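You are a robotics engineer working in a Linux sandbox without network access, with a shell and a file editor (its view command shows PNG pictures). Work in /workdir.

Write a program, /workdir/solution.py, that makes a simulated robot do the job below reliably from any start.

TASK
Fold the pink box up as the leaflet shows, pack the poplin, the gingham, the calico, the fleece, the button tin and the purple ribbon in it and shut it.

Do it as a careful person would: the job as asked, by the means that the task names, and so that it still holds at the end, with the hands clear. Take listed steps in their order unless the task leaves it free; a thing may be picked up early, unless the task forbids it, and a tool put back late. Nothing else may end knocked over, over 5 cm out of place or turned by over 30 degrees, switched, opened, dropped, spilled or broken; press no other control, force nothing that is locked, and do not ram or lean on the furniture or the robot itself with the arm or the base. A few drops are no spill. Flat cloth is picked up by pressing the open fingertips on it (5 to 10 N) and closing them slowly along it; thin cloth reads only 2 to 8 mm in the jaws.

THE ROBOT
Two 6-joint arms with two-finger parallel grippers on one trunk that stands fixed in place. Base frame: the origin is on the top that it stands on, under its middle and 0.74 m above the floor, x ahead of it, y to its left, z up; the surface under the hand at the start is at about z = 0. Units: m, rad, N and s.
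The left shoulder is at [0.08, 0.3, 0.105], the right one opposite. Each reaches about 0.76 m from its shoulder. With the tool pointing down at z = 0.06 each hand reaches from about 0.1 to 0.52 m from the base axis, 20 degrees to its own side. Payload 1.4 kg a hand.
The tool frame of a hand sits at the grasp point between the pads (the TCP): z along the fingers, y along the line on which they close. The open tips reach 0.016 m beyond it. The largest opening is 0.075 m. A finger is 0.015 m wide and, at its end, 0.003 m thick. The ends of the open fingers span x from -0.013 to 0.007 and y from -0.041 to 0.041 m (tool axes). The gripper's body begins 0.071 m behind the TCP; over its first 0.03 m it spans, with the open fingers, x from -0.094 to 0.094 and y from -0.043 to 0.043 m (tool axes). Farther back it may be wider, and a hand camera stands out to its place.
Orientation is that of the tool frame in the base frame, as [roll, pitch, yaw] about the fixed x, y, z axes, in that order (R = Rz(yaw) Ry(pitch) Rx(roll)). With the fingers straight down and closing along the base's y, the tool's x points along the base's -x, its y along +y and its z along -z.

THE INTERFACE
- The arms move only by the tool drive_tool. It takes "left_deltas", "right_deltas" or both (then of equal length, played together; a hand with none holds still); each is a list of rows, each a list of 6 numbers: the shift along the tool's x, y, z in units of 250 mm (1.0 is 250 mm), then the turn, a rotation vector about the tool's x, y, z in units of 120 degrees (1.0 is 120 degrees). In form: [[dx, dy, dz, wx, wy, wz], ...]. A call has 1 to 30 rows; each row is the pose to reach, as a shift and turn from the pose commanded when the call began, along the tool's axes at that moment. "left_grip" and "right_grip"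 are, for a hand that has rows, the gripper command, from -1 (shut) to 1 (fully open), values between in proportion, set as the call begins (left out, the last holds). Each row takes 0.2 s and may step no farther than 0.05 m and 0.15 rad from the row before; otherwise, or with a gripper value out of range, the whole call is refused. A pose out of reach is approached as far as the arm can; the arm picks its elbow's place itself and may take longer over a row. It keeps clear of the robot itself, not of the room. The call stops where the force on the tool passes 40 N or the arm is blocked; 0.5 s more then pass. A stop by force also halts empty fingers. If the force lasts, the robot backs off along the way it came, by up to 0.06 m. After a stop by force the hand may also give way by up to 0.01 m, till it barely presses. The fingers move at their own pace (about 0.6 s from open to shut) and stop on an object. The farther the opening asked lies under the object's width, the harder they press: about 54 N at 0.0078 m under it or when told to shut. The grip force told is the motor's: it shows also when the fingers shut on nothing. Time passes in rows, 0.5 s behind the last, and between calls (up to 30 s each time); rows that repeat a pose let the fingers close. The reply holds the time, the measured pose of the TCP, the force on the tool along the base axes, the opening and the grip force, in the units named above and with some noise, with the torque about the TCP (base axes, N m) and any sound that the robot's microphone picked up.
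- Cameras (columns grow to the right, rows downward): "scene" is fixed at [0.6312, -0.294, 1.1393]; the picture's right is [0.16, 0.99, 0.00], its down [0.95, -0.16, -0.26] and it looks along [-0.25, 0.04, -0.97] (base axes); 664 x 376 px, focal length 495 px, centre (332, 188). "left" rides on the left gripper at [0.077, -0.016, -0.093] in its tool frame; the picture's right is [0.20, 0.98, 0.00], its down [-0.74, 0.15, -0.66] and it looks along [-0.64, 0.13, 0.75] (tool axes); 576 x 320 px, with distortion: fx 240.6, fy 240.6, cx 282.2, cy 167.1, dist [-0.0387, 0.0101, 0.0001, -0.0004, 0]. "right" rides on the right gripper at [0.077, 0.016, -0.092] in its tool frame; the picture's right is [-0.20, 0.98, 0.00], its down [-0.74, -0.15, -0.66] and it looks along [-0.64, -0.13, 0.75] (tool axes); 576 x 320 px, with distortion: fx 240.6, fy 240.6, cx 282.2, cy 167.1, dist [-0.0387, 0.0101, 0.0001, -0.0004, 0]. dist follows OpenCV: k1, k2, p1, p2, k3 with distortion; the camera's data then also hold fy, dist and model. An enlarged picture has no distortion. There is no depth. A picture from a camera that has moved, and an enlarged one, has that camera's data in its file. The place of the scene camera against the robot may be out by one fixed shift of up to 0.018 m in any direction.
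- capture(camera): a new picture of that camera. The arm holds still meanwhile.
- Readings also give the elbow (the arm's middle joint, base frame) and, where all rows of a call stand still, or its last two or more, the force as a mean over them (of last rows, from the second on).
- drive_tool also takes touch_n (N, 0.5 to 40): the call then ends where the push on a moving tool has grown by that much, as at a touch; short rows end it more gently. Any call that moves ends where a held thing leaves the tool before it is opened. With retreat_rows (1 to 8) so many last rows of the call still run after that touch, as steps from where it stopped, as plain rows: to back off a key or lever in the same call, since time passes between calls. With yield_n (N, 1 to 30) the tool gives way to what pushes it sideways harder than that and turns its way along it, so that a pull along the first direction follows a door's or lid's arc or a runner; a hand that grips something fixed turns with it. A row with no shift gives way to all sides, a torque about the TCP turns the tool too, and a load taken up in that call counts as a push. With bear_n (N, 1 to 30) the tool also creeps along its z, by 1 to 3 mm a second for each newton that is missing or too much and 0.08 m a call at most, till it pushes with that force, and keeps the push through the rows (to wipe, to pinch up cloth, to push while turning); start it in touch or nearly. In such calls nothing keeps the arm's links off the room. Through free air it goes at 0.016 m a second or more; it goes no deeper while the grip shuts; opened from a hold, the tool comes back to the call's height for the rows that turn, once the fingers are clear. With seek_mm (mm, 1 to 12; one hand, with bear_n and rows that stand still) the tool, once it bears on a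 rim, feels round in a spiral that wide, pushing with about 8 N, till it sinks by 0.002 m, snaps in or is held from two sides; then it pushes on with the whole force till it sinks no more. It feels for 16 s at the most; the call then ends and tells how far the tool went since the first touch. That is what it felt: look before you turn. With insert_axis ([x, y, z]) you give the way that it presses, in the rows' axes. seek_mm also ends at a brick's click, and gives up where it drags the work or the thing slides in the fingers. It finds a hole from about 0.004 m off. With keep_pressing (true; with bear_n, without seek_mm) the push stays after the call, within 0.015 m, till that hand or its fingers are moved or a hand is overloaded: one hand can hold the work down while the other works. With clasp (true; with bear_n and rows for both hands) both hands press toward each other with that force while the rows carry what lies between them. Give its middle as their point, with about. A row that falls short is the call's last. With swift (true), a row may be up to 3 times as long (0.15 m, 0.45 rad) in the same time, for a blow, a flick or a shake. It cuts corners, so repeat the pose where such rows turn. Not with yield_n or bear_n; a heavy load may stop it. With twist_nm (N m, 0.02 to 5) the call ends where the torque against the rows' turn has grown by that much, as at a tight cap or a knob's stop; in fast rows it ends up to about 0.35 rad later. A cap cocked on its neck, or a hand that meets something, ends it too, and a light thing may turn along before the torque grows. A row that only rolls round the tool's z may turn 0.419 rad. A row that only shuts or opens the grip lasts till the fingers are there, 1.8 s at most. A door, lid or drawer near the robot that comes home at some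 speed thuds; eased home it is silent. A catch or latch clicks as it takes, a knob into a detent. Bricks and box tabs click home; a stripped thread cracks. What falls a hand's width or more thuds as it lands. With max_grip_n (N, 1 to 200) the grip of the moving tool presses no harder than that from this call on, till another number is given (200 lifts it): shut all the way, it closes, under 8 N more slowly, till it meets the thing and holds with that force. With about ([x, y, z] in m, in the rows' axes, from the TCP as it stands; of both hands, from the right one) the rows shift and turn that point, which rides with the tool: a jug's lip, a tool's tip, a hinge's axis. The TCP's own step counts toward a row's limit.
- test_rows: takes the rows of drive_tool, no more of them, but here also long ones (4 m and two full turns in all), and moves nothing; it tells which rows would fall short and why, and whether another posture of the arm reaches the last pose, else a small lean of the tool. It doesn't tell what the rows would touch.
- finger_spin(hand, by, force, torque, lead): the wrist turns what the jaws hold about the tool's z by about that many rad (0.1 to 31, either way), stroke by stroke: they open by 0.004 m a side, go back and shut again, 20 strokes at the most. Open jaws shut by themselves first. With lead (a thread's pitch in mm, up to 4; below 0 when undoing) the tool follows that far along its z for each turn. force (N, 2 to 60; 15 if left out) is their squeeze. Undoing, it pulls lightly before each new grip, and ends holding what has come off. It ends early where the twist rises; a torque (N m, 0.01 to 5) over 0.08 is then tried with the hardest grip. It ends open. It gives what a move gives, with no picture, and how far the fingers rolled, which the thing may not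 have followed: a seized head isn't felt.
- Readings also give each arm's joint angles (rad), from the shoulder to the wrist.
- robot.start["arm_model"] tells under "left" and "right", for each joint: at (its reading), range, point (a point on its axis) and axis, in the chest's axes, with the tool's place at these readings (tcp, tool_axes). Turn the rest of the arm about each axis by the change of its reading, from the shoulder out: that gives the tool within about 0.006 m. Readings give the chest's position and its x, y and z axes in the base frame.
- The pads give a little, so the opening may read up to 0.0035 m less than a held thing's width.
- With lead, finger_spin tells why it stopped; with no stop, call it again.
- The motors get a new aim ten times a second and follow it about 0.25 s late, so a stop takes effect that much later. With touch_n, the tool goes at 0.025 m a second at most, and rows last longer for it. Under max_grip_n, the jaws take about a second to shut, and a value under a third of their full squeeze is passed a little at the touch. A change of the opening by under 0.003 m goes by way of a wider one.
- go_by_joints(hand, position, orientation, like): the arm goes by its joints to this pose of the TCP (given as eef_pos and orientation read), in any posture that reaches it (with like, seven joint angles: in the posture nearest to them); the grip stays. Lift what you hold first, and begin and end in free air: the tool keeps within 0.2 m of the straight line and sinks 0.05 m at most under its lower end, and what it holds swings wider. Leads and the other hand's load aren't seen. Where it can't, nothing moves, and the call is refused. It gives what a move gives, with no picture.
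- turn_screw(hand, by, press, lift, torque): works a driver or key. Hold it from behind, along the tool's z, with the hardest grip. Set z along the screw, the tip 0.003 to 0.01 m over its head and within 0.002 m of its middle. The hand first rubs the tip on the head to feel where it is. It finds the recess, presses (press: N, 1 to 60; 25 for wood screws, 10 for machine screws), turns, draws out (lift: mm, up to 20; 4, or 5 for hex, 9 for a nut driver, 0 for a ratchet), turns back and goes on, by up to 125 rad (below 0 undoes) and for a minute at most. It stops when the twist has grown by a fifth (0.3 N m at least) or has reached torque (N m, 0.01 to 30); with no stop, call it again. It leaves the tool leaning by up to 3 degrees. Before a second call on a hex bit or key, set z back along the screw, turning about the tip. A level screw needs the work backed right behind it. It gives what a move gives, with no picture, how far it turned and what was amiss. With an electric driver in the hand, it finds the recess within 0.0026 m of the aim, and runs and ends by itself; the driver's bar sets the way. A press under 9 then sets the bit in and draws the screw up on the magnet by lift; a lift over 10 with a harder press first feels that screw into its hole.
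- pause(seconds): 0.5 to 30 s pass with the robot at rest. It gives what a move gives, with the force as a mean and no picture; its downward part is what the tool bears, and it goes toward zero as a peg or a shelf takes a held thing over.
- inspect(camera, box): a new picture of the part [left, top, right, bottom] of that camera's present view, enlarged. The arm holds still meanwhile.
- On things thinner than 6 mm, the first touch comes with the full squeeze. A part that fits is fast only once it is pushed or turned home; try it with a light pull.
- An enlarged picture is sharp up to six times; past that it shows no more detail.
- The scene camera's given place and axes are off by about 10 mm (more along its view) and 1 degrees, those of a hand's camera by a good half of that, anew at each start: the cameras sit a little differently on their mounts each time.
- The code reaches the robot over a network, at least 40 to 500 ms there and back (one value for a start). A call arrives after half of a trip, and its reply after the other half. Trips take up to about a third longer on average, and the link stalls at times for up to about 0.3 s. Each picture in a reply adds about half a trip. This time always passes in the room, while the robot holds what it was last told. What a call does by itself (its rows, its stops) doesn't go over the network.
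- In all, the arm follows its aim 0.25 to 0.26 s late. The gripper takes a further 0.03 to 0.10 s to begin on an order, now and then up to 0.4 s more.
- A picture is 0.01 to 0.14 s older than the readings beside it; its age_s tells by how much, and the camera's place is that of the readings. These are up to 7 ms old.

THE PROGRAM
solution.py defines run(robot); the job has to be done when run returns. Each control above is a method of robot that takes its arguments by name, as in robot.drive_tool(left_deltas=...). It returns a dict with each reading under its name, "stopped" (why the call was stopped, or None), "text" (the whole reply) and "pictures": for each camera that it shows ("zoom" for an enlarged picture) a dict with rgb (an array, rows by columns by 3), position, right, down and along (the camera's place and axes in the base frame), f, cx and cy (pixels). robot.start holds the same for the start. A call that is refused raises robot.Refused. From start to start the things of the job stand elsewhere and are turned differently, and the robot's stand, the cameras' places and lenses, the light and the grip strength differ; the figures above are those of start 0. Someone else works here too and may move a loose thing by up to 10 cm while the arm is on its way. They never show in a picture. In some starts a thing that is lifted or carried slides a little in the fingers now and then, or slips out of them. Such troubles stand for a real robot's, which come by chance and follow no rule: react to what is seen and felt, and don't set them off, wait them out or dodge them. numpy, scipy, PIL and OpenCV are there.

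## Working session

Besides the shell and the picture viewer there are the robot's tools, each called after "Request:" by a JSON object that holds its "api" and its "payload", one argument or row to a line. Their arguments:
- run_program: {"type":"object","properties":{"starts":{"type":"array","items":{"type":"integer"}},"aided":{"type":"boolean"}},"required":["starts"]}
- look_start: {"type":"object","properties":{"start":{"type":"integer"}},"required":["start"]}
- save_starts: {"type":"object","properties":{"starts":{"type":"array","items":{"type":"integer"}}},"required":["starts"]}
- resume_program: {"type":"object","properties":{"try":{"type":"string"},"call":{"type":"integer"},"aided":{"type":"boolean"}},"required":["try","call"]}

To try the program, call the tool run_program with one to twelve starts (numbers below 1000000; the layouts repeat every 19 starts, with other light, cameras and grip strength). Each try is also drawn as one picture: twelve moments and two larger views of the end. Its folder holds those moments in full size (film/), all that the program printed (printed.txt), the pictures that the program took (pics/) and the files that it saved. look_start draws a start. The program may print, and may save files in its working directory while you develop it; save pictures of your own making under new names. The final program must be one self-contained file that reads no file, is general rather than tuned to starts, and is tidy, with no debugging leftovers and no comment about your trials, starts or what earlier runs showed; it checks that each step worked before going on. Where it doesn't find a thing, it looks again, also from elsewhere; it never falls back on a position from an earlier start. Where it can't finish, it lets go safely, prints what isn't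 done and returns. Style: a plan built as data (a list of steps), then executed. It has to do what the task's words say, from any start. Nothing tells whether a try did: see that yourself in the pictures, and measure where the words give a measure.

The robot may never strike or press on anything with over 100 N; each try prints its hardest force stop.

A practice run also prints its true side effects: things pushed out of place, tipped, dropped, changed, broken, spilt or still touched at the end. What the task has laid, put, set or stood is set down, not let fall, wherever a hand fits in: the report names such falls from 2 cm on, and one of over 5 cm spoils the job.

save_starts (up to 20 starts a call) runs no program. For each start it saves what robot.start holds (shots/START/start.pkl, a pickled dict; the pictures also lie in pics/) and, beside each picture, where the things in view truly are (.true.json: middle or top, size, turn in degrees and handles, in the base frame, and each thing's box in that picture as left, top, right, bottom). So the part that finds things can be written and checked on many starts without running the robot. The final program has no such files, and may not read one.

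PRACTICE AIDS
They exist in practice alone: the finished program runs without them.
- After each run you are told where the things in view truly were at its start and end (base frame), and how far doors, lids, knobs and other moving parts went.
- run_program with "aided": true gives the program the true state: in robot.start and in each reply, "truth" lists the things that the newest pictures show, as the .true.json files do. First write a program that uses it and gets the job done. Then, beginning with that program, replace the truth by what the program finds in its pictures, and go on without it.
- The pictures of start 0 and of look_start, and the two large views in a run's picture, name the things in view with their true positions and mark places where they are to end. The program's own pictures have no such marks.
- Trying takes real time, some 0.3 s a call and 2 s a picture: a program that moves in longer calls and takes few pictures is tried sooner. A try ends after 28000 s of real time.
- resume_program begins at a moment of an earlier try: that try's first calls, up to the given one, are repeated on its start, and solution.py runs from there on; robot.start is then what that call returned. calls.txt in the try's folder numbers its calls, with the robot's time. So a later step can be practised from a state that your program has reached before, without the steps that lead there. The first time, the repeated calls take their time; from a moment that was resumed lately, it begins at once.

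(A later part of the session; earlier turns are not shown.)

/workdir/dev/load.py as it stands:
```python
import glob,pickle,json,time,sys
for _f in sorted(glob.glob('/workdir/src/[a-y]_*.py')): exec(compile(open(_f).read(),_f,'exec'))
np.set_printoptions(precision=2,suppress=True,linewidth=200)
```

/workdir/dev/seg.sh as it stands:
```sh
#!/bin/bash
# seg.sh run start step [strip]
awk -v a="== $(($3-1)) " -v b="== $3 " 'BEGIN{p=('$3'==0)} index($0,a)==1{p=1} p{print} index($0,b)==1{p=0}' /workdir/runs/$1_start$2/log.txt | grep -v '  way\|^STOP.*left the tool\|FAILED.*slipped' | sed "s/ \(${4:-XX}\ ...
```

```bash
cd /workdir && wc -l src/*.py && cat src/j_job.py
```

```text
  109 src/a_geometry.py
  253 src/b_arm.py
   77 src/c_picture.py
  207 src/d_box.py
  152 src/e_calibrate.py
   57 src/f_table.py
  246 src/g_folding.py
  102 src/h_shutting.py
  130 src/i_items.py
  514 src/j_job.py
   73 src/k_plan.py
 1920 total
# ---------------------------------------------------------------- the job

SURE, LIKELY = 0.65, 0.45       # shares of the box's outline that the pictures confirm
ALIKE, FAINTLY = 0.33, 0.25     # how much like itself a thing has to look: anywhere, and where it is expected


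def viewpoints(arm, target, above=80):
    """Poses from which the hand's camera looks at a point, from different sides."""
    for back, spin in itertools.product((0.1, 0.17, 0.04), (0, 45, -45, 90, -90)):
        R = arm.facing(target, 5, spin)
        T = arm.within_reach(pose(target * LEVEL + back * unit(R[:, 0] * LEVEL) + Z * max(125, above + 16) * MM, R))
        if arm.slack(T) > 0.03 and apply(T, HAND_HULL)[:, 0].min() > min(0.16, target[0] - 0.07):
            yield T


class Job:
    """The steps of the work. Each looks at what is there, can be tried again, and checks its effect."""

    def __init__(self, robot):
        self.body = Body(robot)
        self.left, self.right = self.body.arms
        self.table = Table(self.right.foot)
        self.things = things_to_pack()
        self.box = None
        self.instead = None     # how the box may be instead, if the work since it was last seen has gone otherwise
        self.doubt = {}         # by how many degrees the creases that were worked since then may be off
        self.glimpse = pose()   # where the box seemed to be when a hand last came to it

    # ---- getting about

    @property
    def headroom(self):
        """The height (mm) above which a hand is clear of the box, however its creases have come to rest."""
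        if not self.box:
            return 50
        boxes = [self.box.changed({name: self.box.angles[name] + k * spread for name, spread in self.doubt.items()})
                 for k in (-2, -1, 0, 1)]
        return max(25, *(box.rim()[:, 2].max() / MM for box in boxes + [self.instead])) + 25

    def other(self, arm):
        return self.left if arm is self.right else self.right

    def travel(self, arm, T, **options):
        self.body.travel(arm, T, self.headroom, **options)

    def park(self, arm):
        """Take an arm aside; if it does not get there, the other one, which may be in its way, goes first."""
        for mover in (arm, self.other(arm), arm):
            if not arm.parked:
                with contextlib.suppress(Failed):
                    self.body.travel(mover, mover.parking, max(self.headroom, 90))
        if not arm.parked:
            raise Failed(f"the {arm.side} arm is blocked")

    def let_go(self):
        """Open the jaws a little, and draw the hands straight back as far as they go."""
        for arm in self.body.arms:
            if not arm.parked and apply(arm.goal, TIP)[2] < self.headroom * MM:
                self.body.relax(arm)
                with contextlib.suppress(Failed):
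                    self.body.brush(arm, arm.now, min(OPEN, arm.gap + 20), rest=3, max_grip_n=200)
                    self.body.move(arm, [arm.within_reach(raised(arm.goal @ pose(mm(0, 0, -45)), 5))], step=15)

    def withdraw(self):
        self.let_go()
        for arm in self.body.arms:
            self.park(arm)

    def recover(self):
        self.let_go()
        if self.box:
            self.doubt = {name: 25 for name in self.doubt}
            self.look()

    # ---- looking

    def view(self, arm, T):
        self.travel(arm, T, gap=OPEN)
        return self.body.picture(arm)

    def calibrate(self):
        """Find the flat blank, fit the arms and the cameras to what they see of it, and map the table round it."""
        body, left, right = self.body, self.left, self.right
        for arm in body.arms:
            arm.adopt(*arm.nominal)
            self.park(arm)
        hint = find_blank([body.picture()])
        tours = {right: [self.view(right, P) for P in calibration_poses(right, hint, 12)]}
        T = fit_arm_and_blank(right, tours[right], hint)
        self.park(right)
        tours[left] = [self.view(left, P) for P in calibration_poses(left, T, 10)]
        fit_arm(left, tours[left], T)
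        self.park(left)
        scene = body.picture()
        place_camera(scene, T, (1, 0.3), (6, 4, 4), (25, 1.5))
        points = (vec(0.28, -0.62, 0), vec(0.48, -0.5, 0), vec(0.48, -0.15, 0), vec(0.28, -0.03, 0), T[:3, 3])
        views = [self.view(right, P) for point in points for P in itertools.islice(viewpoints(right, point, 130), 1)]
        blank, share = Box(T).fitted(views[-1:], {}, 20)
        if share < LIKELY or (apart(blank.T, T) > vec(7 * MM, 2)).any():
            raise Failed("the blank has been moved")
        for arm, pictures in tours.items():
            for picture in pictures:
                picture.camera = arm.true_pose(picture.joints) @ arm.mount
        body.scene_camera = scene.camera
        self.box = self.instead = Box(T)
        self.table.update(tours[right] + tours[left] + views + [scene, body.picture()], self.box)

    def look(self, least=LIKELY):
        """Find the box again, and how far the creases in doubt are folded; what is surprising, from more sides."""
        self.park(self.left)
        if self.box.angles["back wall"] > 10:
            self.doubt = {"back wall": 4, **self.doubt}
        views, box, share = [], None, 0
        for T in itertools.islice(viewpoints(self.right, self.box.T[:3, 3], self.headroom), 3):
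            views.append(self.view(self.right, T))
            pictures = [self.body.picture()] + views
            box, share = self.box.fitted(pictures, self.doubt, 20)
            if share < SURE:
                guesses = [self.box, self.instead, self.box.searched(pictures[:2]), self.instead.searched(pictures[:2])]
                box, share = max((guess.fitted(pictures, self.doubt, 20) for guess in guesses), key=lambda fit: fit[1])
            if share >= SURE and all(abs(box.angles[name] - self.box.angles[name]) < 12 for name in self.doubt):
                break
        if share < least:
            raise Failed("the box is not to be seen as it should be")
        self.box, self.instead, self.doubt = box, box, {}

    def check_box(self, picture, leeway=1):
        """Make sure that the box has not moved while a hand was on its way; a small offset seen twice is the view's."""
        box, share = self.box.fitted([self.body.picture(), picture], {}, 15)
        if (apart(box.T, self.glimpse) < vec(3 * MM, 1)).all():
            leeway = 2.5
        self.glimpse = box.T
        if (apart(box.T, self.box.T) > vec(7 * MM, 3) * leeway).any() or share < LIKELY / 2:
            raise Failed("the box has moved")

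    def come_to_box(self, arm, T, gap):
        self.travel(arm, T, gap=gap)
        self.check_box(self.body.picture(arm))

    def expect(self, name, least):
        if self.box.angles[name] < least:
            self.doubt = {name: 15}
            raise Failed(f"the {name} stands at {self.box.angles[name]:.0f} degrees")

    # ---- moving the box

    def slide(self, way, spots=MIDDLE_SPOTS, spins=ANY_SPIN):
        arm = self.right
        poses = easiest(arm, slides(arm, way, spots, spins))
        self.come_to_box(arm, poses[0], OPEN)
        self.body.move(arm, poses[:-2], step=15, turn=5, rest=1)
        self.body.move(arm, poses[-2:])
        self.box = self.box.at(way[-1])
        self.look()

    def turn_blank(self, angle):
        """Shift the flat blank to where there is room for it, and turn it by a corner."""
        def option(spot):
            way = swivel(self.box, spot, angle)
            shift, cost = self.table.clearing(map(Box, way), [apply(T, spot) for T in way])
            ways = slides(self.right, [shift @ T for T in way], [spot], LENGTHWISE)
            return cost + 5 * max(0, 0.15 - max(ease(self.right, poses) for poses in ways)), shift, spot

        for allowance in (0.012, 0.025, 0.025, np.inf):
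            _, shift, spot = min(map(option, CORNER_SPOTS), key=lambda entry: entry[0])
            if norm(shift[:3, 3]) < allowance:
                return self.slide(swivel(self.box, spot, angle), [spot], LENGTHWISE)
            self.slide([self.box.T, shift @ self.box.T])

    def slide_to_edge(self):
        """Slide the flat blank till its front half hangs over the table's edge."""
        goal = self.table.clear_place(self.box.at(flat(self.table.edge, -0.33, 90)))
        for _ in range(16):
            miss, turn = (goal - self.box.T)[:3, 3], wrap(90 - yaw_of(self.box.T))
            if abs(turn) > (7 if norm(miss) < 0.06 else 4):
                self.turn_blank(np.clip(turn, -40, 40))
            elif abs(miss[0]) > 0.008 or abs(miss[1]) > 0.025:
                self.slide(self.table.way(self.box, pose(miss) @ self.box.T))
            else:
                return
        raise Failed("the blank does not follow the fingertips")

    def pinch(self, arm, plan):
        body = self.body
        self.come_to_box(arm, plan.approach[0], plan.gap)
        body.move(arm, plan.approach[1:], step=15, rest=1)
        body.move(arm, plan.work[:1], gap=0, rest=4)
        if not 0.8 < arm.gap < 5:
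            raise Failed("the jaws have missed the card")
        self.instead = plan.result
        self.doubt = {name: 15 for name, angle in plan.result.angles.items() if angle != self.box.angles[name]}
        body.move(arm, plan.work[1:], step=25, turn=6, rest=1)
        if plan.dwell:
            body.wait(plan.dwell)
        if arm.gap < 0.8:
            raise Failed("the card has slipped from the jaws")
        self.box = plan.result
        body.move(arm, plan.back, step=25, rest=1)
        body.grip(arm, 22)
        body.move(arm, [arm.within_reach(T) for T in plan.retreat])

    def carry(self, goal):
        way = self.table.way(self.box, goal, share=1 / (apart(self.box.T, goal)[1] // 72 + 1))
        self.pinch(self.right, easiest(self.right, carries(self.right, self.box, way)))
        self.look()

    def bring(self, x, y, yaw, leeway=1):
        """Carry the box to where the arms can do the next thing, unless it lies about there."""
        for _ in range(4):
            goal = self.table.clear_place(self.box.at(flat(x, y, yaw)))
            if (apart(self.box.T, goal) < vec(0.02, 6) * leeway).all():
                return
            self.carry(goal)
        raise Failed("the box does not go where it is carried")

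    def plan(self, *works):
        """The easiest way for each work: an arm, a planner and its arguments. If need be, the box is carried within reach."""
        def ways(T):
            return [easiest(arm, planner(arm, self.box.at(T), *arguments)) for arm, planner, *arguments in works]

        def suits(T, least):
            with contextlib.suppress(Failed):
                return all(ease(work[0], way) > least for work, way in zip(works, ways(T)))

        if self.box.angles["right side"] > 45 and not suits(self.box.T, 0.03):
            steps = sorted(itertools.product((0, 1, -1), (0, 1, -1), (0, 1, -1, 2, -2)), key=norm)
            places = (self.table.clear_place(self.box.at(self.box.T @ flat(*vec(*step) * (0.03, 0.03, 6)))) for step in steps)
            for goal in itertools.islice((T for T in places if suits(T, EASY)), 1):
                self.carry(goal)
        return ways(self.box.T)

    # ---- folding

    def fold(self, name, least, planner, *arguments):
        """Fold a crease so far that it comes to rest at the least angle or more."""
        arm = self.left if name == "left wing" else self.right
        if self.box.angles[name] < least:
            plan, = self.plan((arm, planner, *arguments))
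            self.park(self.other(arm))
            self.pinch(arm, plan)
            self.look()
            self.limit(name, plan.result.angles[name] + 9)
        self.expect(name, least)

    def limit(self, name, most):
        """Whatever the pictures suggest, a crease rests no farther in than the fold can have left it."""
        self.box = self.instead = self.box.changed({name: min(self.box.angles[name], most)})

    def turn_ear(self, name):
        """An ear hardly shows against the box, but it falls short by most of what the box has turned along with it."""
        before = self.box
        self.fold(name, 82, ear_folds, name)
        self.limit(name, max(89 - 0.7 * apart(before.T, self.box.T)[1], before.angles[name] + 3))
        self.expect(name, 82)

    def follow(self, arm, strokes, step, most_lag=np.inf):
        self.come_to_box(arm, *strokes[0])
        for T, gap in strokes[1:]:
            self.body.brush(arm, T, gap, step=step, turn=4, rest=1)
            if norm(arm.lag(T)) > most_lag:
                raise Failed("the hand is stuck on the card")

    def roll(self):
        """Roll the front wall over the ears, and lock its tabs in their slots."""
        arm = self.right
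        rolled = {**ROLLED, **dict.fromkeys(("left side", "right side", "left front ear", "right front ear"), 90)}
        curled = self.box.angles["inner wall"] > 30
        self.expect("front wall", 78 if curled else 0)
        strokes, = self.plan((arm, straddles if curled else rolls))
        self.follow(arm, strokes.steps, step=8)
        self.box = self.box.changed(rolled)
        self.instead, self.doubt = self.box.changed(UNROLLED), {"front wall": 10}
        self.squeeze_wall(strokes.steps[-1][0])
        self.look()
        self.expect("front wall", 78)
        self.seat_wall()

    def squeeze_wall(self, T):
        """A hard squeeze brings the tabs over their slots; as it eases, the pads slide down and draw the tabs in."""
        arm, body = self.right, self.body
        if arm.lag(T)[2] > 15:
            raise Failed("the fingers have not come down astride the front wall")
        for force in (7, 10, 13, 16):
            if arm.lag(T)[2] > 2.5:
                body.brush(arm, arm.pressing(T, -Z * force), 23, step=8, rest=1)
        for gaps in ((0, 7, 8), (0, 7, 8), (0, 7, 8, 9), (0, 7, 8, 9), (0, 7, 8, 9)):
            level = raised(T, min(0, arm.lag(T)[2]) if arm.gap > 18 else 0)     # a rising pad would lift a slanting wall
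            body.brush(arm, level, None, step=8, rest=2)
            body.brush(arm, level, 0, rest=8)
            if arm.gap < 6:
                raise Failed("the front wall does not lie round the ears")
            drawn = arm.pressing(raised(T, max(0, arm.lag(T)[2] - 3)), -Z * 20)
            with contextlib.suppress(Failed):
                for gap in gaps:
                    body.brush(arm, drawn, gap, step=6, rest=6)
                    if body.clicks >= 2:
                        break
            body.brush(arm, arm.now, None, step=12, rest=1)
            body.brush(arm, arm.goal, 14, rest=5)
            if arm.squeeze < 1.2 and body.clicks >= 2:
                break
        body.grip(arm, 22 if arm.squeeze < 1.2 else OPEN)
        body.move(arm, [raised(T, 50)], step=15)

    def seat_wall(self):
        """Press the rolled wall down till its tabs click and its top lies level."""
        arm, body = self.right, self.body
        above, *down, touch, clear = easiest(arm, presses(arm, apply(self.box.T, mm(0, -66, 42)), 22, self.box.T[:3, 0]))
        self.come_to_box(arm, above, OPEN)
        body.settle(arm, above)
        body.move(arm, down, step=6, rest=1)
        body.wait(6)
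        borne = abs(arm.lag(touch)[2]) < 10
        body.move(arm, [touch, clear], step=10)
        if not borne or body.clicks < 2:
            self.instead, self.doubt = self.box.changed(UNROLLED), {"front wall": 10}
            raise Failed("the front wall's tabs have not clicked home")
        self.look()

    # ---- packing

    def bearing(self, thing, picture, point):
        """The height of what a thing lies on: the box's floor or a cloth in it, the bare mat, or else the board."""
        local = apply(inv(self.box.T), point) / MM
        if (abs(local[:2]) < (100, 70)).all():
            under = [other.slot for other in self.things if other.slot and not other.round and other is not thing]
            return max([3] + [z + 16 for x, _, z in under if abs(x - local[0]) < 25]) * MM
        pixels = picture.project(np.array([point * LEVEL + rot(Z * a) @ mm(48, 0, 0) for a in range(0, 360, 10)]))[0]
        mat, lit = (sample(np.float32(mask), pixels).sum() for mask in (picture.mat, picture.rgb.max(2) > 100))
        return 0 if mat > 0.65 * lit else BOARD

    def sight(self, thing, picture, middle, reach, least=FAINTLY):
        """Note where a thing lies, if the picture shows it within reach of a point."""
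        T, likeness = thing.seen_in(picture, middle, reach)
        if likeness > least / 2:
            T, likeness = thing.seen_in(picture, vec(*T[:2, 3], self.bearing(thing, picture, T[:3, 3])), 0.025)
        on_cloth = any(other.found and not other.round and norm((other.T - T)[:2, 3]) < 0.036 for other in self.things)
        thing.found = likeness > least * (1.35 if thing.round and on_cloth else 1) and T[0, 3] < self.table.edge
        if thing.found:
            thing.T = T

    def views_of(self, point, first, count):
        """Pictures of a point on the table, taken by a hand from different sides."""
        arm = self.left if point[1] > -0.05 else self.right
        for T in itertools.islice(viewpoints(arm, point, self.headroom), first, first + count):
            self.park(self.other(arm))
            yield self.view(arm, T)

    def find_things(self):
        """Look for the things whose place isn't known: where they were last, then all over the table."""
        def search(last):
            for picture in [] if last is None else self.views_of(last[:3, 3], 0, 3):
                yield picture, vec(*last[:2, 3], BOARD), 0.11, FAINTLY
            for view, y, x in itertools.product((0, 1, 2), (0.1, 0.23, -0.03, -0.17), (0.36, 0.24)):
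                for picture in self.views_of(vec(x, y, 0), view, 1):
                    yield picture, vec(x, y, BOARD), 0.15, FAINTLY if view == 2 else ALIKE

        views = search(next((thing.T for thing in self.things if not thing.found), None))
        while missing := [thing for thing in self.things if not thing.found]:
            view = next(views, None)
            if not view:
                raise Failed(f"the {missing[0].name} is nowhere to be seen")
            for thing in missing:
                self.sight(thing, *view)

    def ways_to_take(self, arm, thing, goal):
        rim = self.box.rim()
        others = np.vstack([other.rim() for other in self.things if other.name != thing.name])
        return transfers(arm, thing, goal, rim[rim[:, 2] > 0.03], others)

    def carrier(self, thing, goal):
        """The arm that takes a thing to a goal with the least lean of its hand, and that lean: 90 if neither can."""
        leans = [(arm, next((abs(way.lean) for way in self.ways_to_take(arm, thing, goal) if ease(arm, way) > EASY), 90))
                 for arm in (self.right, self.left)]
        return min(leans, key=lambda pair: pair[1])

    def in_box(self, slot):
        return self.box.T @ pose(mm(*slot), rot(Z * 90))

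    def pick(self, arm, thing, goal):
        """Take hold of a thing where the hand's own camera sees it from right above."""
        body, expected = self.body, thing.T
        self.park(self.other(arm))
        picture = self.view(arm, easiest(arm, self.ways_to_take(arm, thing, goal)).carry[0])
        self.sight(thing, picture, expected[:3, 3], 0.11)
        if not thing.found or apart(expected, thing.T)[0] > 0.03:
            raise Failed(f"the {thing.name} is not where it was seen")
        plan = easiest(arm, self.ways_to_take(arm, thing, goal))
        self.travel(arm, plan.carry[0], gap=plan.gap, rest=1)
        body.settle(arm, plan.carry[0])
        thing.found = False
        body.move(arm, [plan.grasp], step=12, rest=1)
        if arm.lag(plan.grasp)[2] > 10:
            raise Failed(f"the fingers do not get down beside the {thing.name}")
        body.settle(arm, plan.grasp, 3, tries=1)
        body.grip(arm, 0, max_grip_n=25)
        if not 36 < arm.gap < 48:
            raise Failed(f"the jaws have missed the {thing.name}")
        return plan

    def set_down(self, arm, T, above):
        self.body.move(arm, [T], step=10, rest=1)
        self.body.grip(arm, 51, max_grip_n=200)
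        self.body.move(arm, [above], step=15)

    def transfer(self, arm, thing, goal):
        """Carry a thing to a goal, or put it back if the box has moved meanwhile."""
        body = self.body
        plan = self.pick(arm, thing, goal)
        over = plan.carry[-1]
        try:
            body.move(arm, plan.carry[:1], step=15, rest=1)
            body.move(arm, plan.carry[1:], step=25, rest=1)
            body.settle(arm, over, 2)
            self.check_box(body.picture(arm))
            self.set_down(arm, plan.place, over)
        except Slipped:
            thing.T = arm.now @ inv(plan.place) @ goal
            raise
        except Failed:
            body.move(arm, [raised(arm.goal, (over - arm.goal)[2, 3] / MM), plan.carry[0]], step=25, rest=1)
            self.set_down(arm, plan.grasp, plan.carry[0])
            raise
        thing.T = goal
        body.grip(arm, OPEN)
        for picture in itertools.chain([body.picture(arm)], self.views_of(goal[:3, 3], 0, 2)):
            self.sight(thing, picture, goal[:3, 3], 0.06)
            if thing.found and apart(goal, thing.T)[0] < 0.014:
                return
        raise Failed(f"the {thing.name} does not lie where it was put")

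    def pass_on(self, thing, goal):
        """Put a thing on the bare mat, at a place from which a hand can take it on to a goal."""
        places = [flat(x, y, yaw) for x in np.arange(0.2, 0.42, 0.04) for y in np.arange(-0.1, 0.2, 0.04) for yaw in (0, 60, 120)]
        for place in sorted(places, key=lambda place: apart(place, goal)[0]):
            others = np.vstack([self.box.rim()] + [other.T[:3, 3] for other in self.things])
            if min(self.table.room_at(place[None, :3, 3])[0] + 0.025, norm((others - place[:3, 3]) * LEVEL).min()) > 0.07:
                arm, lean = self.carrier(thing, place)
                if lean < 90 and self.carrier(replace(thing, T=place), goal)[1] < 30:
                    return self.transfer(arm, thing, place)
        raise Failed(f"the {thing.name} is out of reach")

    def pack(self, name):
        thing = next(thing for thing in self.things if thing.name == name)
        self.find_things()
        lean = functools.cache(lambda i, slot: self.carrier(self.things[i], self.in_box(slot))[1])
        rest = range(self.things.index(thing), len(self.things))
        slot = min(layouts(self.things), key=lambda slots: sum(lean(i, slots[i]) ** 2 for i in rest))[rest[0]]
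        goal = self.in_box(slot)
        if lean(rest[0], slot) == 90:
            self.pass_on(thing, goal)
        self.transfer(self.carrier(thing, goal)[0], thing, goal)
        thing.T, thing.slot = goal, slot

    # ---- shutting the lid

    def swing_lid(self, swing, hold):
        """The left hand holds the tray down while the right one brings the lid over it, and till the creases ease."""
        body, left, right = self.body, self.left, self.right
        self.come_to_box(right, swing[0], OPEN)
        self.come_to_box(left, hold[0], 50)
        body.move(left, hold[1:], step=12, rest=1)
        self.box = self.box.changed({"back wall": 88, "lid": 53})
        self.instead, self.doubt = self.box.changed(SPRUNG_OPEN), {"back wall": 12, "lid": 20, **dict.fromkeys(WINGS, 15)}
        body.move(right, swing[1:], step=12, rest=1)
        body.wait(20)
        body.move(left, [hold[1], hold[0], moved_along(self.box, hold[0], -130, 0, 10)], step=25)

    def tuck_wings(self):
        """With the jaws astride the lid's side edges, the hands press the wings in and lower the lid."""
        body, left, right = self.body, self.left, self.right
        if self.box.lid_angle > 135:
            return
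        self.box = self.instead = self.box.changed(dict.fromkeys(WINGS, 50))
        self.doubt = {"back wall": 8, "lid": 3, **dict.fromkeys(WINGS, 12)}
        self.look()
        for name in WINGS:
            self.fold(name, 43, lid_edge_folds, name, 97, 1)
        *cage, swing, hold = self.plan((left, cages), (right, cages), (right, swings), (left, holds))
        self.swing_lid(swing, hold)
        above, *down = cage[0].approach
        way = thin_out(left.goal, left.swing_to(left.goal, moved_along(self.box, above, -80, 0, 0)))
        body.move(left, way + [above], gap=OPEN, step=30)
        self.check_box(body.picture(left), 2)
        body.settle(left, above)
        body.move(left, down, step=10)
        for row, aims in zip(zip(cage[0].squeeze, cage[1].squeeze), zip(cage[0].aims, cage[1].aims)):
            body.move_together(body.arms, [row], step=5, turn=2, rest=1)
            for arm, T in zip(body.arms, aims):
                arm.correct(T, 0.5)
        body.move_together(body.arms, zip(cage[0].lowering, cage[1].lowering), step=5, turn=2, rest=1)
        body.move_together(body.arms, zip(cage[0].retreat, cage[1].retreat), step=10)
        self.box = self.box.changed(TUCKED)
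        self.look()
        self.expect("lid", 135 - self.box.angles["back wall"])

    def shut(self):
        """Draw the flap in behind the front wall, and press the lid home."""
        arm, body = self.right, self.body
        self.tuck_wings()
        *tuck, (pressed, _), (home, _), (above, _) = easiest(arm, flap_tucks(arm, self.box)).steps
        self.instead, self.doubt = self.box.changed(SPRUNG_OPEN), {"back wall": 5, "lid": 12}
        self.follow(arm, tuck, step=5, most_lag=25)
        if arm.lag(home)[2] > 8:
            raise Failed("the lid does not go down")
        body.move(arm, [pressed], step=6, rest=1)
        body.wait(20)
        body.move(arm, [home, above], step=10)
        self.box = self.box.changed(dict.fromkeys(("back wall", "lid", "flap"), 90))
        self.look(SURE)
        self.expect("back wall", 84)
        self.expect("lid", 176 - self.box.angles["back wall"])
```

```bash
cd /workdir && cat src/i_items.py src/k_plan.py; cat dev/t28.py
```

```text
# ---------------------------------------------------------------- the things to pack

THING_HEIGHT, BOARD = 16.5 * MM, 8 * MM
VIEW_CELL, THING_SPAN = 1.5 * MM, 32     # the pictures are laid out in such cells, a thing's looks in so many each way


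def ramp(value, none, full):
    return np.clip((value - none) / (full - none), 0, 1)


def colour_maps(rgb):
    """How much each cell of a view from above looks like each colour. The mat's colour is (120, 150, 133)."""
    r, g, b = cv2.split(blur(rgb, 1))
    total = r + g + b + 30
    red, yellow = (r - g) / total, (g - b) / total
    sharp = rgb.sum(2) + 30
    mottled = cv2.erode(blur(abs(red - blur(red, 1.5)), 1.5), np.ones((5, 5)))
    return {
        "white": ramp(np.hypot(red - 0.012, yellow - 0.022), 0.055, 0.03) * ramp(total, 280, 380),
        "teal": ramp(red, -0.015, -0.04) * ramp(total / cv2.dilate(total, np.ones((35, 35))), 0.62, 0.74),
        "check": ramp(blur(red - 2 * yellow, 1.5), 0.02, 0.06) * ramp(mottled, 0.0003, 0.0035),
        "beige": ramp(np.hypot(red - 0.042, 0.7 * (yellow - 0.074)), 0.03, 0.015),
        "yellow": ramp(yellow, 0.1, 0.15) * ramp(red, 0.11, 0.08),
        "tan": ramp(np.hypot(red - 0.075, yellow - 0.085), 0.04, 0.02),
        "red": ramp(red - yellow, 0.03, 0.09),
        "dark": ramp(total / blur(total, 5), 0.85, 0.6),
        "print": ramp(sharp / cv2.morphologyEx(sharp, cv2.MORPH_CLOSE, np.ones((5, 5))), 0.98, 0.9),
        "edge": ramp(cv2.morphologyEx(sharp, cv2.MORPH_GRADIENT, np.ones((3, 3))) / sharp, 0.02, 0.1),
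    }


def patch(x, y, length, width):
    return lambda u, v: (abs(u - x) < length / 2) & (abs(v - y) < width / 2)


def ring(inner, outer, y=0):
    return lambda u, v: (inner <= np.hypot(u, v - y)) & (np.hypot(u, v - y) < outer)


def cloth_looks(colour):
    def border(u, v):
        return patch(0, 0, 88, 54)(u, v) & ~patch(0, 0, 78, 44)(u, v)

    return [(colour, patch(-25, 0, 26, 42), 1), (colour, patch(25, 0, 26, 42), 1), ("white", patch(0, 0, 16, 40), 1),
            (colour, border, -0.6)]


@dataclass(eq=False)
class Thing:
    """A thing to pack. Its looks list colours, the areas (mm) that have them, and below 0 those that don't."""
    name: str
    round: bool
    looks: list
    T: np.ndarray = None        # the middle of its underside, x along its length
    found: bool = False         # whether it has been seen there since it was last handled
    slot: tuple = None          # where in the box it has been put

    def rim(self):
        """Points round the edge of its top."""
        ways = np.array([rot(Z * angle)[:, 0] for angle in range(0, 360, 10)])
        lengths = 22 if self.round else 1 / (abs(ways) / (39, 22, 1)).max(1, keepdims=True)
        return apply(self.T, ways * lengths * MM + Z * THING_HEIGHT)

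    def seen_in(self, picture, middle, reach):
        """Its likeliest pose within reach of a point on the surface that bears it, and how alike it looks there."""
        size = np.int32(2 * (np.broadcast_to(reach, 2) / VIEW_CELL + THING_SPAN))
        corner = middle[:2] - size / 2 * VIEW_CELL
        rgb = picture.from_above(picture.balanced, corner, size, VIEW_CELL, middle[2] + THING_HEIGHT)
        hidden = smoothed((rgb.max(2) < 110) & (np.ptp(rgb, axis=2) < 16), 1, 11)
        colours = {name: np.float32(np.where(hidden, 0.25, image)) for name, image in colour_maps(rgb).items()}
        cells = np.stack(np.meshgrid(*[np.arange(-THING_SPAN, THING_SPAN + 1) * VIEW_CELL / MM] * 2), -1)
        found = []
        for yaw in np.arange(24) * (15 if self.round else 7.5):
            likeness = 1
            for colour, area, weight in self.looks:
                kernel = np.float32(area(*np.moveaxis(cells @ rot(Z * yaw)[:2, :2], -1, 0)))
                share = cv2.matchTemplate(colours[colour], kernel / kernel.sum(), cv2.TM_CCORR)
                likeness = likeness * ((weight < 0) + weight * share)
            _, best, _, cell = cv2.minMaxLoc(likeness)
            found.append((best, yaw, cell))
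        best, yaw, cell = max(found)
        return pose((*(corner + (vec(*cell) + THING_SPAN) * VIEW_CELL), middle[2]), rot(Z * yaw)), best


def things_to_pack():
    return [Thing("poplin", False, cloth_looks("teal")), Thing("gingham", False, cloth_looks("check")),
            Thing("calico", False, cloth_looks("beige")), Thing("fleece", False, cloth_looks("yellow")),
            Thing("button tin", True, [("red", ring(0, 6, 6), 1), ("red", ring(10, 15, 6), -1), ("white", ring(10, 15, 6), 1),
                                       ("print", patch(0, -7, 24, 4), 1), ("edge", ring(19.5, 23), 1)]),
            Thing("purple ribbon", True, [("dark", ring(0, 4.5), 1), ("tan", ring(8, 21), 1), ("tan", ring(23, 28), -0.6)])]


def layouts(things):
    """The ways left to share out the box (mm): two stacks of cloth side by side, and the round things next to them."""
    for side, stacks, row in itertools.product((-58, 58), sorted(set(itertools.permutations((0, 0, 1, 1))))[::-1],
                                               ((-25, 31), (31, -25))):
        slots = [(-side * s, 5, 3 + 16 * stacks[:i].count(s)) for i, s in enumerate(stacks)] + [(side, y, 3) for y in row]
        if all(thing.slot in (None, slot) for thing, slot in zip(things, slots)):
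            yield slots


@dataclass
class Transfer:
    lean: float
    gap: float
    grasp: np.ndarray
    carry: list
    place: np.ndarray

    def __iter__(self):
        return iter([self.grasp, self.place] + self.carry)


def transfers(arm, thing, goal, walls, others):
    """Take a thing across its width, and carry it level to a goal, just over the walls and clear of the others."""
    def aloft(T):
        under = walls[norm((walls - T[:3, 3]) * LEVEL) < 0.07, 2].max(initial=0.036)
        return raised(T, (under - T[2, 3]) / MM + 18)

    spins = (0, 35, -35, 70, -70) if thing.round else (0, 180)
    for lean, margin, gap, *turns in itertools.product((0, 10, -10, 20, -20, 30, -30, 40, -40), (4, 1), (62, 52), spins, spins):
        hold = tip_at(Z * (4 + 6 * abs(np.sin(lean * DEG))) * MM, rot(-Y * lean) @ DOWN)
        start, end = [pose(T[:3, 3], (arm.facing(T[:3, 3]) @ DOWN if thing.round else T[:3, :3]) @ rot(Z * turn))
                      for T, turn in zip((thing.T, goal), turns)]
        if ease(arm, [start @ hold, end @ hold]) > 0 and hand_clearance(start @ hold, np.r_[walls, others], gap) > 2 * MM:
            carry = [aloft(between(start, end, t)) @ hold for t in np.linspace(0, 1, 8)]
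            if min(hand_clearance(T, np.r_[walls, others], 52) for T in [end @ hold] + carry) > margin * MM:
                yield Transfer(lean, gap, start @ hold, carry, end @ hold)


# ---------------------------------------------------------------- the plan

# Where the box has to lie for the arms to reach their work: x, y, its turn, and any extra leeway.
AT_EDGE = "half over the table's edge"
FOR_SIDES = (0.41, -0.33, 90)
FOR_FRONT = (0.35, -0.39, 185)
FOR_BACK_EARS = (0.38, -0.33, 150)
FOR_BACK_WALL = (0.421, -0.308, 138)
BETWEEN_ARMS = (0.305, -0.17, 273)
FOR_PACKING = (*BETWEEN_ARMS, 2)

# What is to be done, where the box lies for it, the step that does it, and that step's arguments.
PLAN = [
    ("find the blank", None, Job.calibrate),
    ("lift the left side", AT_EDGE, Job.fold, "left side", 45, side_lifts, "left side"),
    ("lift the right side", AT_EDGE, Job.fold, "right side", 45, side_lifts, "right side"),
    ("fold the left side up", FOR_SIDES, Job.fold, "left side", 80, side_folds, "left side"),
    ("fold the right side up", FOR_SIDES, Job.fold, "right side", 80, side_folds, "right side"),
    ("turn the right front ear in", FOR_FRONT, Job.turn_ear, "right front ear"),
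    ("turn the left front ear in", FOR_FRONT, Job.turn_ear, "left front ear"),
    ("lift the front wall", FOR_FRONT, Job.fold, "front wall", 15, front_wall_bends),
    ("fold the front wall up", FOR_FRONT, Job.fold, "front wall", 38, front_wall_folds),
    ("bend the front wall over", FOR_FRONT, Job.fold, "wall top", 20, wall_top_folds),
    ("roll the front wall in", FOR_FRONT, Job.roll),
    ("turn the right back ear in", FOR_BACK_EARS, Job.turn_ear, "right back ear"),
    ("turn the left back ear in", FOR_BACK_EARS, Job.turn_ear, "left back ear"),
    ("raise the back wall", FOR_BACK_WALL, Job.fold, "back wall", 28, back_wall_bends),
    ("fold the flap", FOR_BACK_WALL, Job.fold, "flap", 78, lid_edge_folds, "flap", 150, 15),
    ("fold the right wing", BETWEEN_ARMS, Job.fold, "right wing", 46, lid_edge_folds, "right wing", 97, 1),
    ("fold the left wing", BETWEEN_ARMS, Job.fold, "left wing", 46, lid_edge_folds, "left wing", 97, 1),
    ("pack the poplin", FOR_PACKING, Job.pack, "poplin"),
    ("pack the gingham", FOR_PACKING, Job.pack, "gingham"),
    ("pack the calico", FOR_PACKING, Job.pack, "calico"),
    ("pack the fleece", FOR_PACKING, Job.pack, "fleece"),
    ("pack the button tin", FOR_PACKING, Job.pack, "button tin"),
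    ("pack the purple ribbon", FOR_PACKING, Job.pack, "purple ribbon"),
    ("tuck the lid's wings in", BETWEEN_ARMS, Job.tuck_wings),
    ("shut the lid", None, Job.shut),
]
ATTEMPTS = 6


def carry_out(job, place, action, *arguments):
    """Do one step of the plan; after a failure, let go, look at what there is now and try again."""
    for attempt in range(ATTEMPTS):
        try:
            if attempt:
                job.recover()
            if place is AT_EDGE:
                job.slide_to_edge()
            elif place:
                job.bring(*place)
            return action(job, *arguments)
        except Failed:
            if attempt == ATTEMPTS - 1:
                raise


def run(robot):
    job = Job(robot)
    for number, (title, *step) in enumerate(PLAN):
        try:
            carry_out(job, *step)
        except Failed as failure:
            print(f"Could not {title}: {failure}.")
            print("Not done:", "; ".join(step[0] for step in PLAN[number:]))
            break
    else:
        print("The box is folded, packed and shut.")
    try:
        job.withdraw()
    except Failed as failure:
        print(f"The hands could not be parked: {failure}.")
exec(open('/workdir/dev/off.py').read())
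job=state('103_start47',651); th=job.things[2]; print([ (t.name,v1(t.T[:3,3]*1e3),round(yaw_of(t.T)),t.slot) for t in job.things])
rim=job.box.rim(); others=np.vstack([o.rim() for o in job.things if o is not th])
for arm in job.body.arms:
  for spin in (0,180):
    out=[]
    for lean in (-40,-30,-20,-10,0,10,20,30,40):
        hold = tip_at(Z * (4 + 6 * abs(np.sin(lean * DEG))) * MM, rot(-Y * lean) @ DOWN)
        T=th.T@pose(R=rot(Z*spin))@hold
        out.append('%d %s c%.0f'%(lean,why(arm,[T,raised(T,46)])[:2],1e3*hand_clearance(T,np.r_[rim,others],52)))
    print(arm.side,spin,' | '.join(out))
for slot in {s[2] for s in layouts(job.things)}:
  G=job.in_box(slot)
  for arm in job.body.arms:
   for spin in (0,180):
    out=[]
    for lean in (-40,-30,-20,-10,0,10,20,30,40):
        hold = tip_at(Z * (4 + 6 * abs(np.sin(lean * DEG))) * MM, rot(-Y * lean) @ DOWN)
        T=G@pose(R=rot(Z*spin))@hold
        out.append('%d %s c%.0f'%(lean,why(arm,[T,raised(T,46)])[:2],1e3*hand_clearance(T,np.r_[rim[rim[:,2]>.03],others],52)))
    print(slot,round(yaw_of(G)),arm.side,spin,' | '.join(out))
```

```bash
cd /workdir && cat dev/off.py && cat dev/harness.py && ls runs/103_start47 | head -30 && dev/seg.sh 103 47 19 | head -40
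```

```text
exec(open('/workdir/dev/load.py').read())
import os
_h=open('/workdir/dev/harness.py').read(); exec(_h[:_h.index('_fitted=Box.fitted')]); exec(_h[_h.index('def why'):_h.index('def run(')])
def log(*a): print(*a)
def state(run,call):
    f=[f for f in glob.glob(f'/workdir/runs/{run}*/state_*.pkl') if pickle.load(open(f,'rb'))[1]==call][0]; return unflatten(f)[0]
def why(arm,Ts):
    o=[]
    for T in Ts:
        q=arm.joints(T); m=np.minimum(q-JOINT_LOW,JOINT_HIGH-q); s=arm.slack(T); o.append((round(float(s),2),'post' if s<m.min()-1e-9 else 'J%d'%(m.argmin()+1),len(o)))
    return min(o)
exec(open('/workdir/dev/clash.py').read())
import builtins, pickle, glob, os, traceback, sys
np.set_printoptions(precision=2,suppress=True,linewidth=220)
def log(*a):
    with open('log.txt','a') as f: builtins.print(*[round(float(x),2) if isinstance(x,(float,np.floating)) else x for x in a],file=f)
AB={'left side':'LS','right side':'RS','left front ear':'LFE','right front ear':'RFE','front wall':'FW','wall top':'WT','inner wall':'IW','left back ear':'LBE','right back ear':'RBE','back wall':'BW','lid':'LID','left wing':'LW','right wing':'RW','flap':'FL'}
TN={'left wing':'left lid wing','right wing':'right lid wing','flap':'lid flap'}
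class Spy:
    n=0; truth={}; fresh=set(); job=None; k=0
    def __init__(s,robot): s.r=robot; s.start=robot.start; s.Refused=robot.Refused
    def __getattr__(s,k):
        def f(**kw):
            r=getattr(s.r,k)(**kw); Spy.n+=1
            if k=='drive_tool': Spy.fresh=set()
            if r.get('truth'): Spy.truth={**Spy.truth,**{t['name']:t for t in r['truth']}}; Spy.fresh|={t['name'] for t in r['truth']}
            if r.get('stopped'): log('STOP',Spy.n,r['stopped'][:150])
            for l in r['text'].split('\n'):
                if 'out of reach' in l or 'sound' in l or 'click' in l or 'thud' in l: log('NOTE',Spy.n,l[:200])
            return r
        return f
def tang(n):
    k='pink box '+TN.get(n,n); return Spy.truth[k]['now'] if k in Spy.fresh else None
def tr():
    t=Spy.truth.get('pink box'); s='T[%.0f %.0f %s %s]'%(t['centre'][0]*1e3,t['centre'][1]*1e3,t['yaw'],t['tilt']) if t and 'pink box' in Spy.fresh else ''
    return s+''.join(' %s%.0f'%(a,tang(n)) for n,a in AB.items() if tang(n) is not None and abs(tang(n))>1.5)
def est(b,names=AB):
    return 'E[%.0f %.0f %.1f]'%(*b.T[:2,3]*1e3,yaw_of(b.T))+''.join(' %s%.0f'%(AB[n],b.angles[n]) for n in names)
v1=lambda v:'('+' '.join('%.0f'%x for x in v)+')'
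def show(arm,tag='',T=None):
    B=Spy.job.box.T if Spy.job.box else np.eye(4); T=arm.goal if T is None else T
    log('   .',Spy.n,tag,arm.side[0],'tip',v1(apply(inv(B)@arm.now,TIP)*1e3),'lag',v1(B[:3,:3].T@arm.lag(T)),'F',v1(B[:3,:3].T@arm.force),'gap %.1f/%.1f'%(arm.gap,arm.squeeze),tr())
def draw(box,pic,tag=''):
    im=np.ascontiguousarray(np.clip(pic.rgb,0,255).astype(np.uint8)[...,::-1]); fr=box.frames()
    for n,p in PANELS.items():
        c=in_front(pic.camera,apply(fr[n],p.outline))
        if len(c)>2: cv2.polylines(im,[np.int32(16*pic.project(c)[0])],True,(255,0,0),1,cv2.LINE_AA,4)
    return im
def pack_pic(p): return dict(rgb=np.clip(p.rgb+.5,0,255).astype(np.uint8),f=p.f,cx=p.centre[0]+.5,cy=p.centre[1]+.5,position=p.camera[:3,3],right=p.camera[:3,0],down=p.camera[:3,1],along=p.camera[:3,2])
def caller(k=2): return sys._getframe(k).f_code.co_name
_fitted=Box.fitted
def _fit(self,pictures,doubt,moved):
    b,share=_fitted(self,pictures,doubt,moved); c=caller(); log(' fit' if c!='check_box' else '  chk',Spy.n,'%.2f'%share,'d%.0f/%.1f'%(apart(b.T,self.T)[0]*1e3,apart(b.T,self.T)[1]),est(b,doubt),'|',tr())
    for i,p in enumerate(pictures): cv2.imwrite('fit_%04d_%d.jpg'%(Spy.n,i),draw(b,p))
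    pickle.dump(dict(T=self.T,angles=self.angles,doubt=doubt,moved=moved,by=c,pics=[pack_pic(p) for p in pictures],truth={n:tang(n) for n in AB},things={k:Spy.truth[k] for k in Spy.fresh},out=(b.T,b.angles)),open('fit_%04d.pkl'%Spy.n,'wb'))
    return b,share
Box.fitted=_fit
_mt=Body.move_together
def _move(self,arms,way,*a,**k):
    c=caller(); c=caller(3) if c=='move' else c
    try: _mt(self,arms,way,*a,**k)
    finally:
        if c!='travel':
            if c in globals().get('WATCH',()): self.robot.capture(camera='scene'); self.robot.capture(camera=arms[0].side)
            for arm in arms: show(arm,c)
Body.move_together=_move
_fa=fit_arm
def fit_arm(arm,pictures,T):
    f=_fa(arm,pictures,T); log(' cal',arm.side,(len(f.fun)-22)//6,np.round(f.x,1),'rms %.2f'%np.sqrt(np.mean(f.fun**2))); return f
_up=Table.update
def _update(self,pictures,box):
    pickle.dump(dict(pics=[pack_pic(p) for p in pictures],T=box.T,angles=box.angles,things=Spy.truth),open('table_%04d.pkl'%Spy.n,'wb'))
    _up(self,pictures,box); log(' edge %.3f'%self.edge); cv2.imwrite('map_%04d.png'%Spy.n,np.dstack([(MAP[...,0]<self.edge)*255,(self.clearance>0)*255,(self.clearance>.02)*128]).astype(np.uint8).transpose(1,0,2))
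Table.update=_update
_si=Thing.seen_in
def _seen(self,picture,middle,reach):
    T,l=_si(self,picture,middle,reach); t=Spy.truth.get(self.name)
    log('  see' if np.max(reach)<.03 else '   .see',Spy.n,self.name,'%.2f'%l,v1(T[:3,3]*1e3),'%.0f'%yaw_of(T),'d',v1((T[:3,3]-middle)[:2]*1e3),'| T',t and (v1(vec(*t['centre'])*1e3),t['yaw'],t['tilt']))
    pickle.dump((self.name,pack_pic(picture),middle,reach,T,l,t),open('see_%04d_%s.pkl'%(Spy.n,self.name[:3]),'wb')); return T,l
Thing.seen_in=_seen
_fi=Failed.__init__
def _failed(self,*a): _fi(self,*a); log('FAILED',Spy.n,caller(),*a)
Failed.__init__=_failed
_ez=easiest
def easiest(arm,ways,*a):
    n=[0]
    def count():
        for w in ways: n[0]+=1; yield w
    w=_ez(arm,count(),*a); log('  way',getattr(ways,'__name__',''),arm.side,n[0],'%.2f'%ease(arm,w)); return w
def why(arm,Ts): log('# why',[(round(float(arm.slack(T)),2),int(np.argmin(np.minimum(arm.joints(T)-JOINT_LOW,JOINT_HIGH-arm.joints(T))))+1) for T in Ts])
def checkpoint(job,i,name):
    robot=job.body.robot; r=robot.pause(seconds=0.5); job.body.robot=None
    pickle.dump((i,Spy.n,Spy.truth,flatten(job)),open('state_%s_%s.pkl'%(r['clock'],r['right_eef_pos'][0]),'wb')); job.body.robot=robot
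    log('==',i,name,'call',Spy.n,'t',r['clock'])
def flatten(job):
    d={k:v for k,v in job.__dict__.items() if k not in('body','left','right','box','table','before','instead','things')}; d['things']=[(t.T,t.slot) for t in job.things]
    return d,job.left.__dict__,job.right.__dict__,job.box.__dict__,{k:v for k,v in job.body.__dict__.items() if k not in('left','right','arms','robot')},{k:v for k,v in job.table.__dict__.items() if k!='cells'}
def restore(robot):
    fs=sorted(glob.glob('/workdir/runs/*/state_*.pkl'),key=lambda f:(abs(float(f.split('state_')[1].split('_')[0])-robot.start['clock'])+100*abs(float(f[:-4].split('_')[-1])-robot.start['right_eef_pos'][0]),-os.path.getmtime(f)))
    log('resumed',fs[0][14:],robot.start['clock']); return unflatten(fs[0],robot)
def unflatten(f,robot=None):
    i,Spy.n,Spy.truth,(d,l,r,b,bd,tb)=pickle.load(open(f,'rb'))
    def mk(c,d): o=c.__new__(c); o.__dict__.update(d); return o
    job=mk(Job,d); job.left,job.right,job.box,job.body=mk(Arm,l),mk(Arm,r),mk(Box,b),mk(Body,bd); job.table=Table(job.right.foot); job.table.__dict__.update(tb)
    job.instead=job.box; job.doubt={}; job.glimpse=pose(); job.things=things_to_pack()
    for t,(T,sl) in zip(job.things,d.get('things',())): t.T,t.slot,t.found=T,sl,T is not None
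    job.body.robot=robot; job.body.left,job.body.right=job.body.arms=job.left,job.right
    return job,i+1
def run(robot):
    robot=Spy(robot)
    job,first=restore(robot) if robot.start.get('clock',0)>1 else (Job(robot),0)
    Spy.job=job
    try:
        for i,step in enumerate(PLAN[:globals().get('LAST',99)+1]):
            if i>=(globals().get('FIRST') or first if first else 0):
                carry_out(job,*step[1:])
                checkpoint(job,i,step[0])
    except Exception: log('Trace',' < '.join('%s:%s'%(f.name,f.lineno) for f in traceback.extract_tb(sys.exc_info()[2])[:0:-1]),traceback.format_exc().splitlines()[-1])
_co=Arm.correct
def _corr(self,T,share):
    if caller()!='settle': log('   . aim',self.side[0],v1(Spy.job.box.T[:3,:3].T@self.lag(T)))
    _co(self,T,share)
Arm.correct=_corr
calls.txt
film
film.png
fit_0090.pkl
fit_0090_0.jpg
fit_0096.pkl
fit_0096_0.jpg
fit_0096_1.jpg
fit_0102.pkl
fit_0102_0.jpg
fit_0102_1.jpg
fit_0106.pkl
fit_0106_0.jpg
fit_0106_1.jpg
fit_0112.pkl
fit_0112_0.jpg
fit_0112_1.jpg
fit_0116.pkl
fit_0116_0.jpg
fit_0116_1.jpg
fit_0122.pkl
fit_0122_0.jpg
fit_0122_1.jpg
fit_0126.pkl
fit_0126_0.jpg
fit_0126_1.jpg
fit_0132.pkl
fit_0132_0.jpg
fit_0132_1.jpg
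fit_0136.pkl
== 18 pack the gingham call 651 t 1458.6
FAILED 651 pass_on the calico is out of reach
   . 652 brush r tip (59 6 62) lag (0 0 0) F (-0 -0 -0) gap 74.5/0.1 T[310 -262 -88.0 0] RS89 WT88 IW91 LBE89 RBE89 BW33 RW51
   . 653 let_go r tip (59 6 109) lag (0 -0 -2) F (-1 -0 -1) gap 74.5/0.0 T[310 -262 -88.0 0] RS89 WT88 IW91 LBE89 RBE89 BW33 RW51
 fit 657 0.89 d1/0.1 E[302 -259 -88.1] BW34 | T[310 -262 -88.0 0] LS89 FW89 WT88 IW91 LBE89 BW33 LW50
FAILED 657 pass_on the calico is out of reach
 fit 661 0.89 d0/0.0 E[302 -259 -88.0] BW34 | T[310 -262 -88.0 0] LS89 FW89 WT88 IW91 LBE89 BW33 LW50
FAILED 661 pass_on the calico is out of reach
 fit 665 0.88 d0/0.0 E[302 -259 -88.1] BW34 | T[310 -262 -88.0 0] LS89 FW89 WT88 IW91 LBE89 BW33 LW50
FAILED 665 pass_on the calico is out of reach
 fit 669 0.88 d0/0.1 E[302 -259 -88.0] BW34 | T[310 -262 -88.0 0] LS89 FW89 WT88 IW91 LBE89 BW33 LW50
FAILED 669 pass_on the calico is out of reach
 fit 673 0.88 d0/0.0 E[302 -259 -88.0] BW34 | T[310 -262 -88.0 0] LS89 FW89 WT88 IW91 LBE89 BW33 LW50
FAILED 673 pass_on the calico is out of reach
Trace pass_on:1772 < pack:1782 < carry_out:1898 <run_path>.Failed: the calico is out of reach
```

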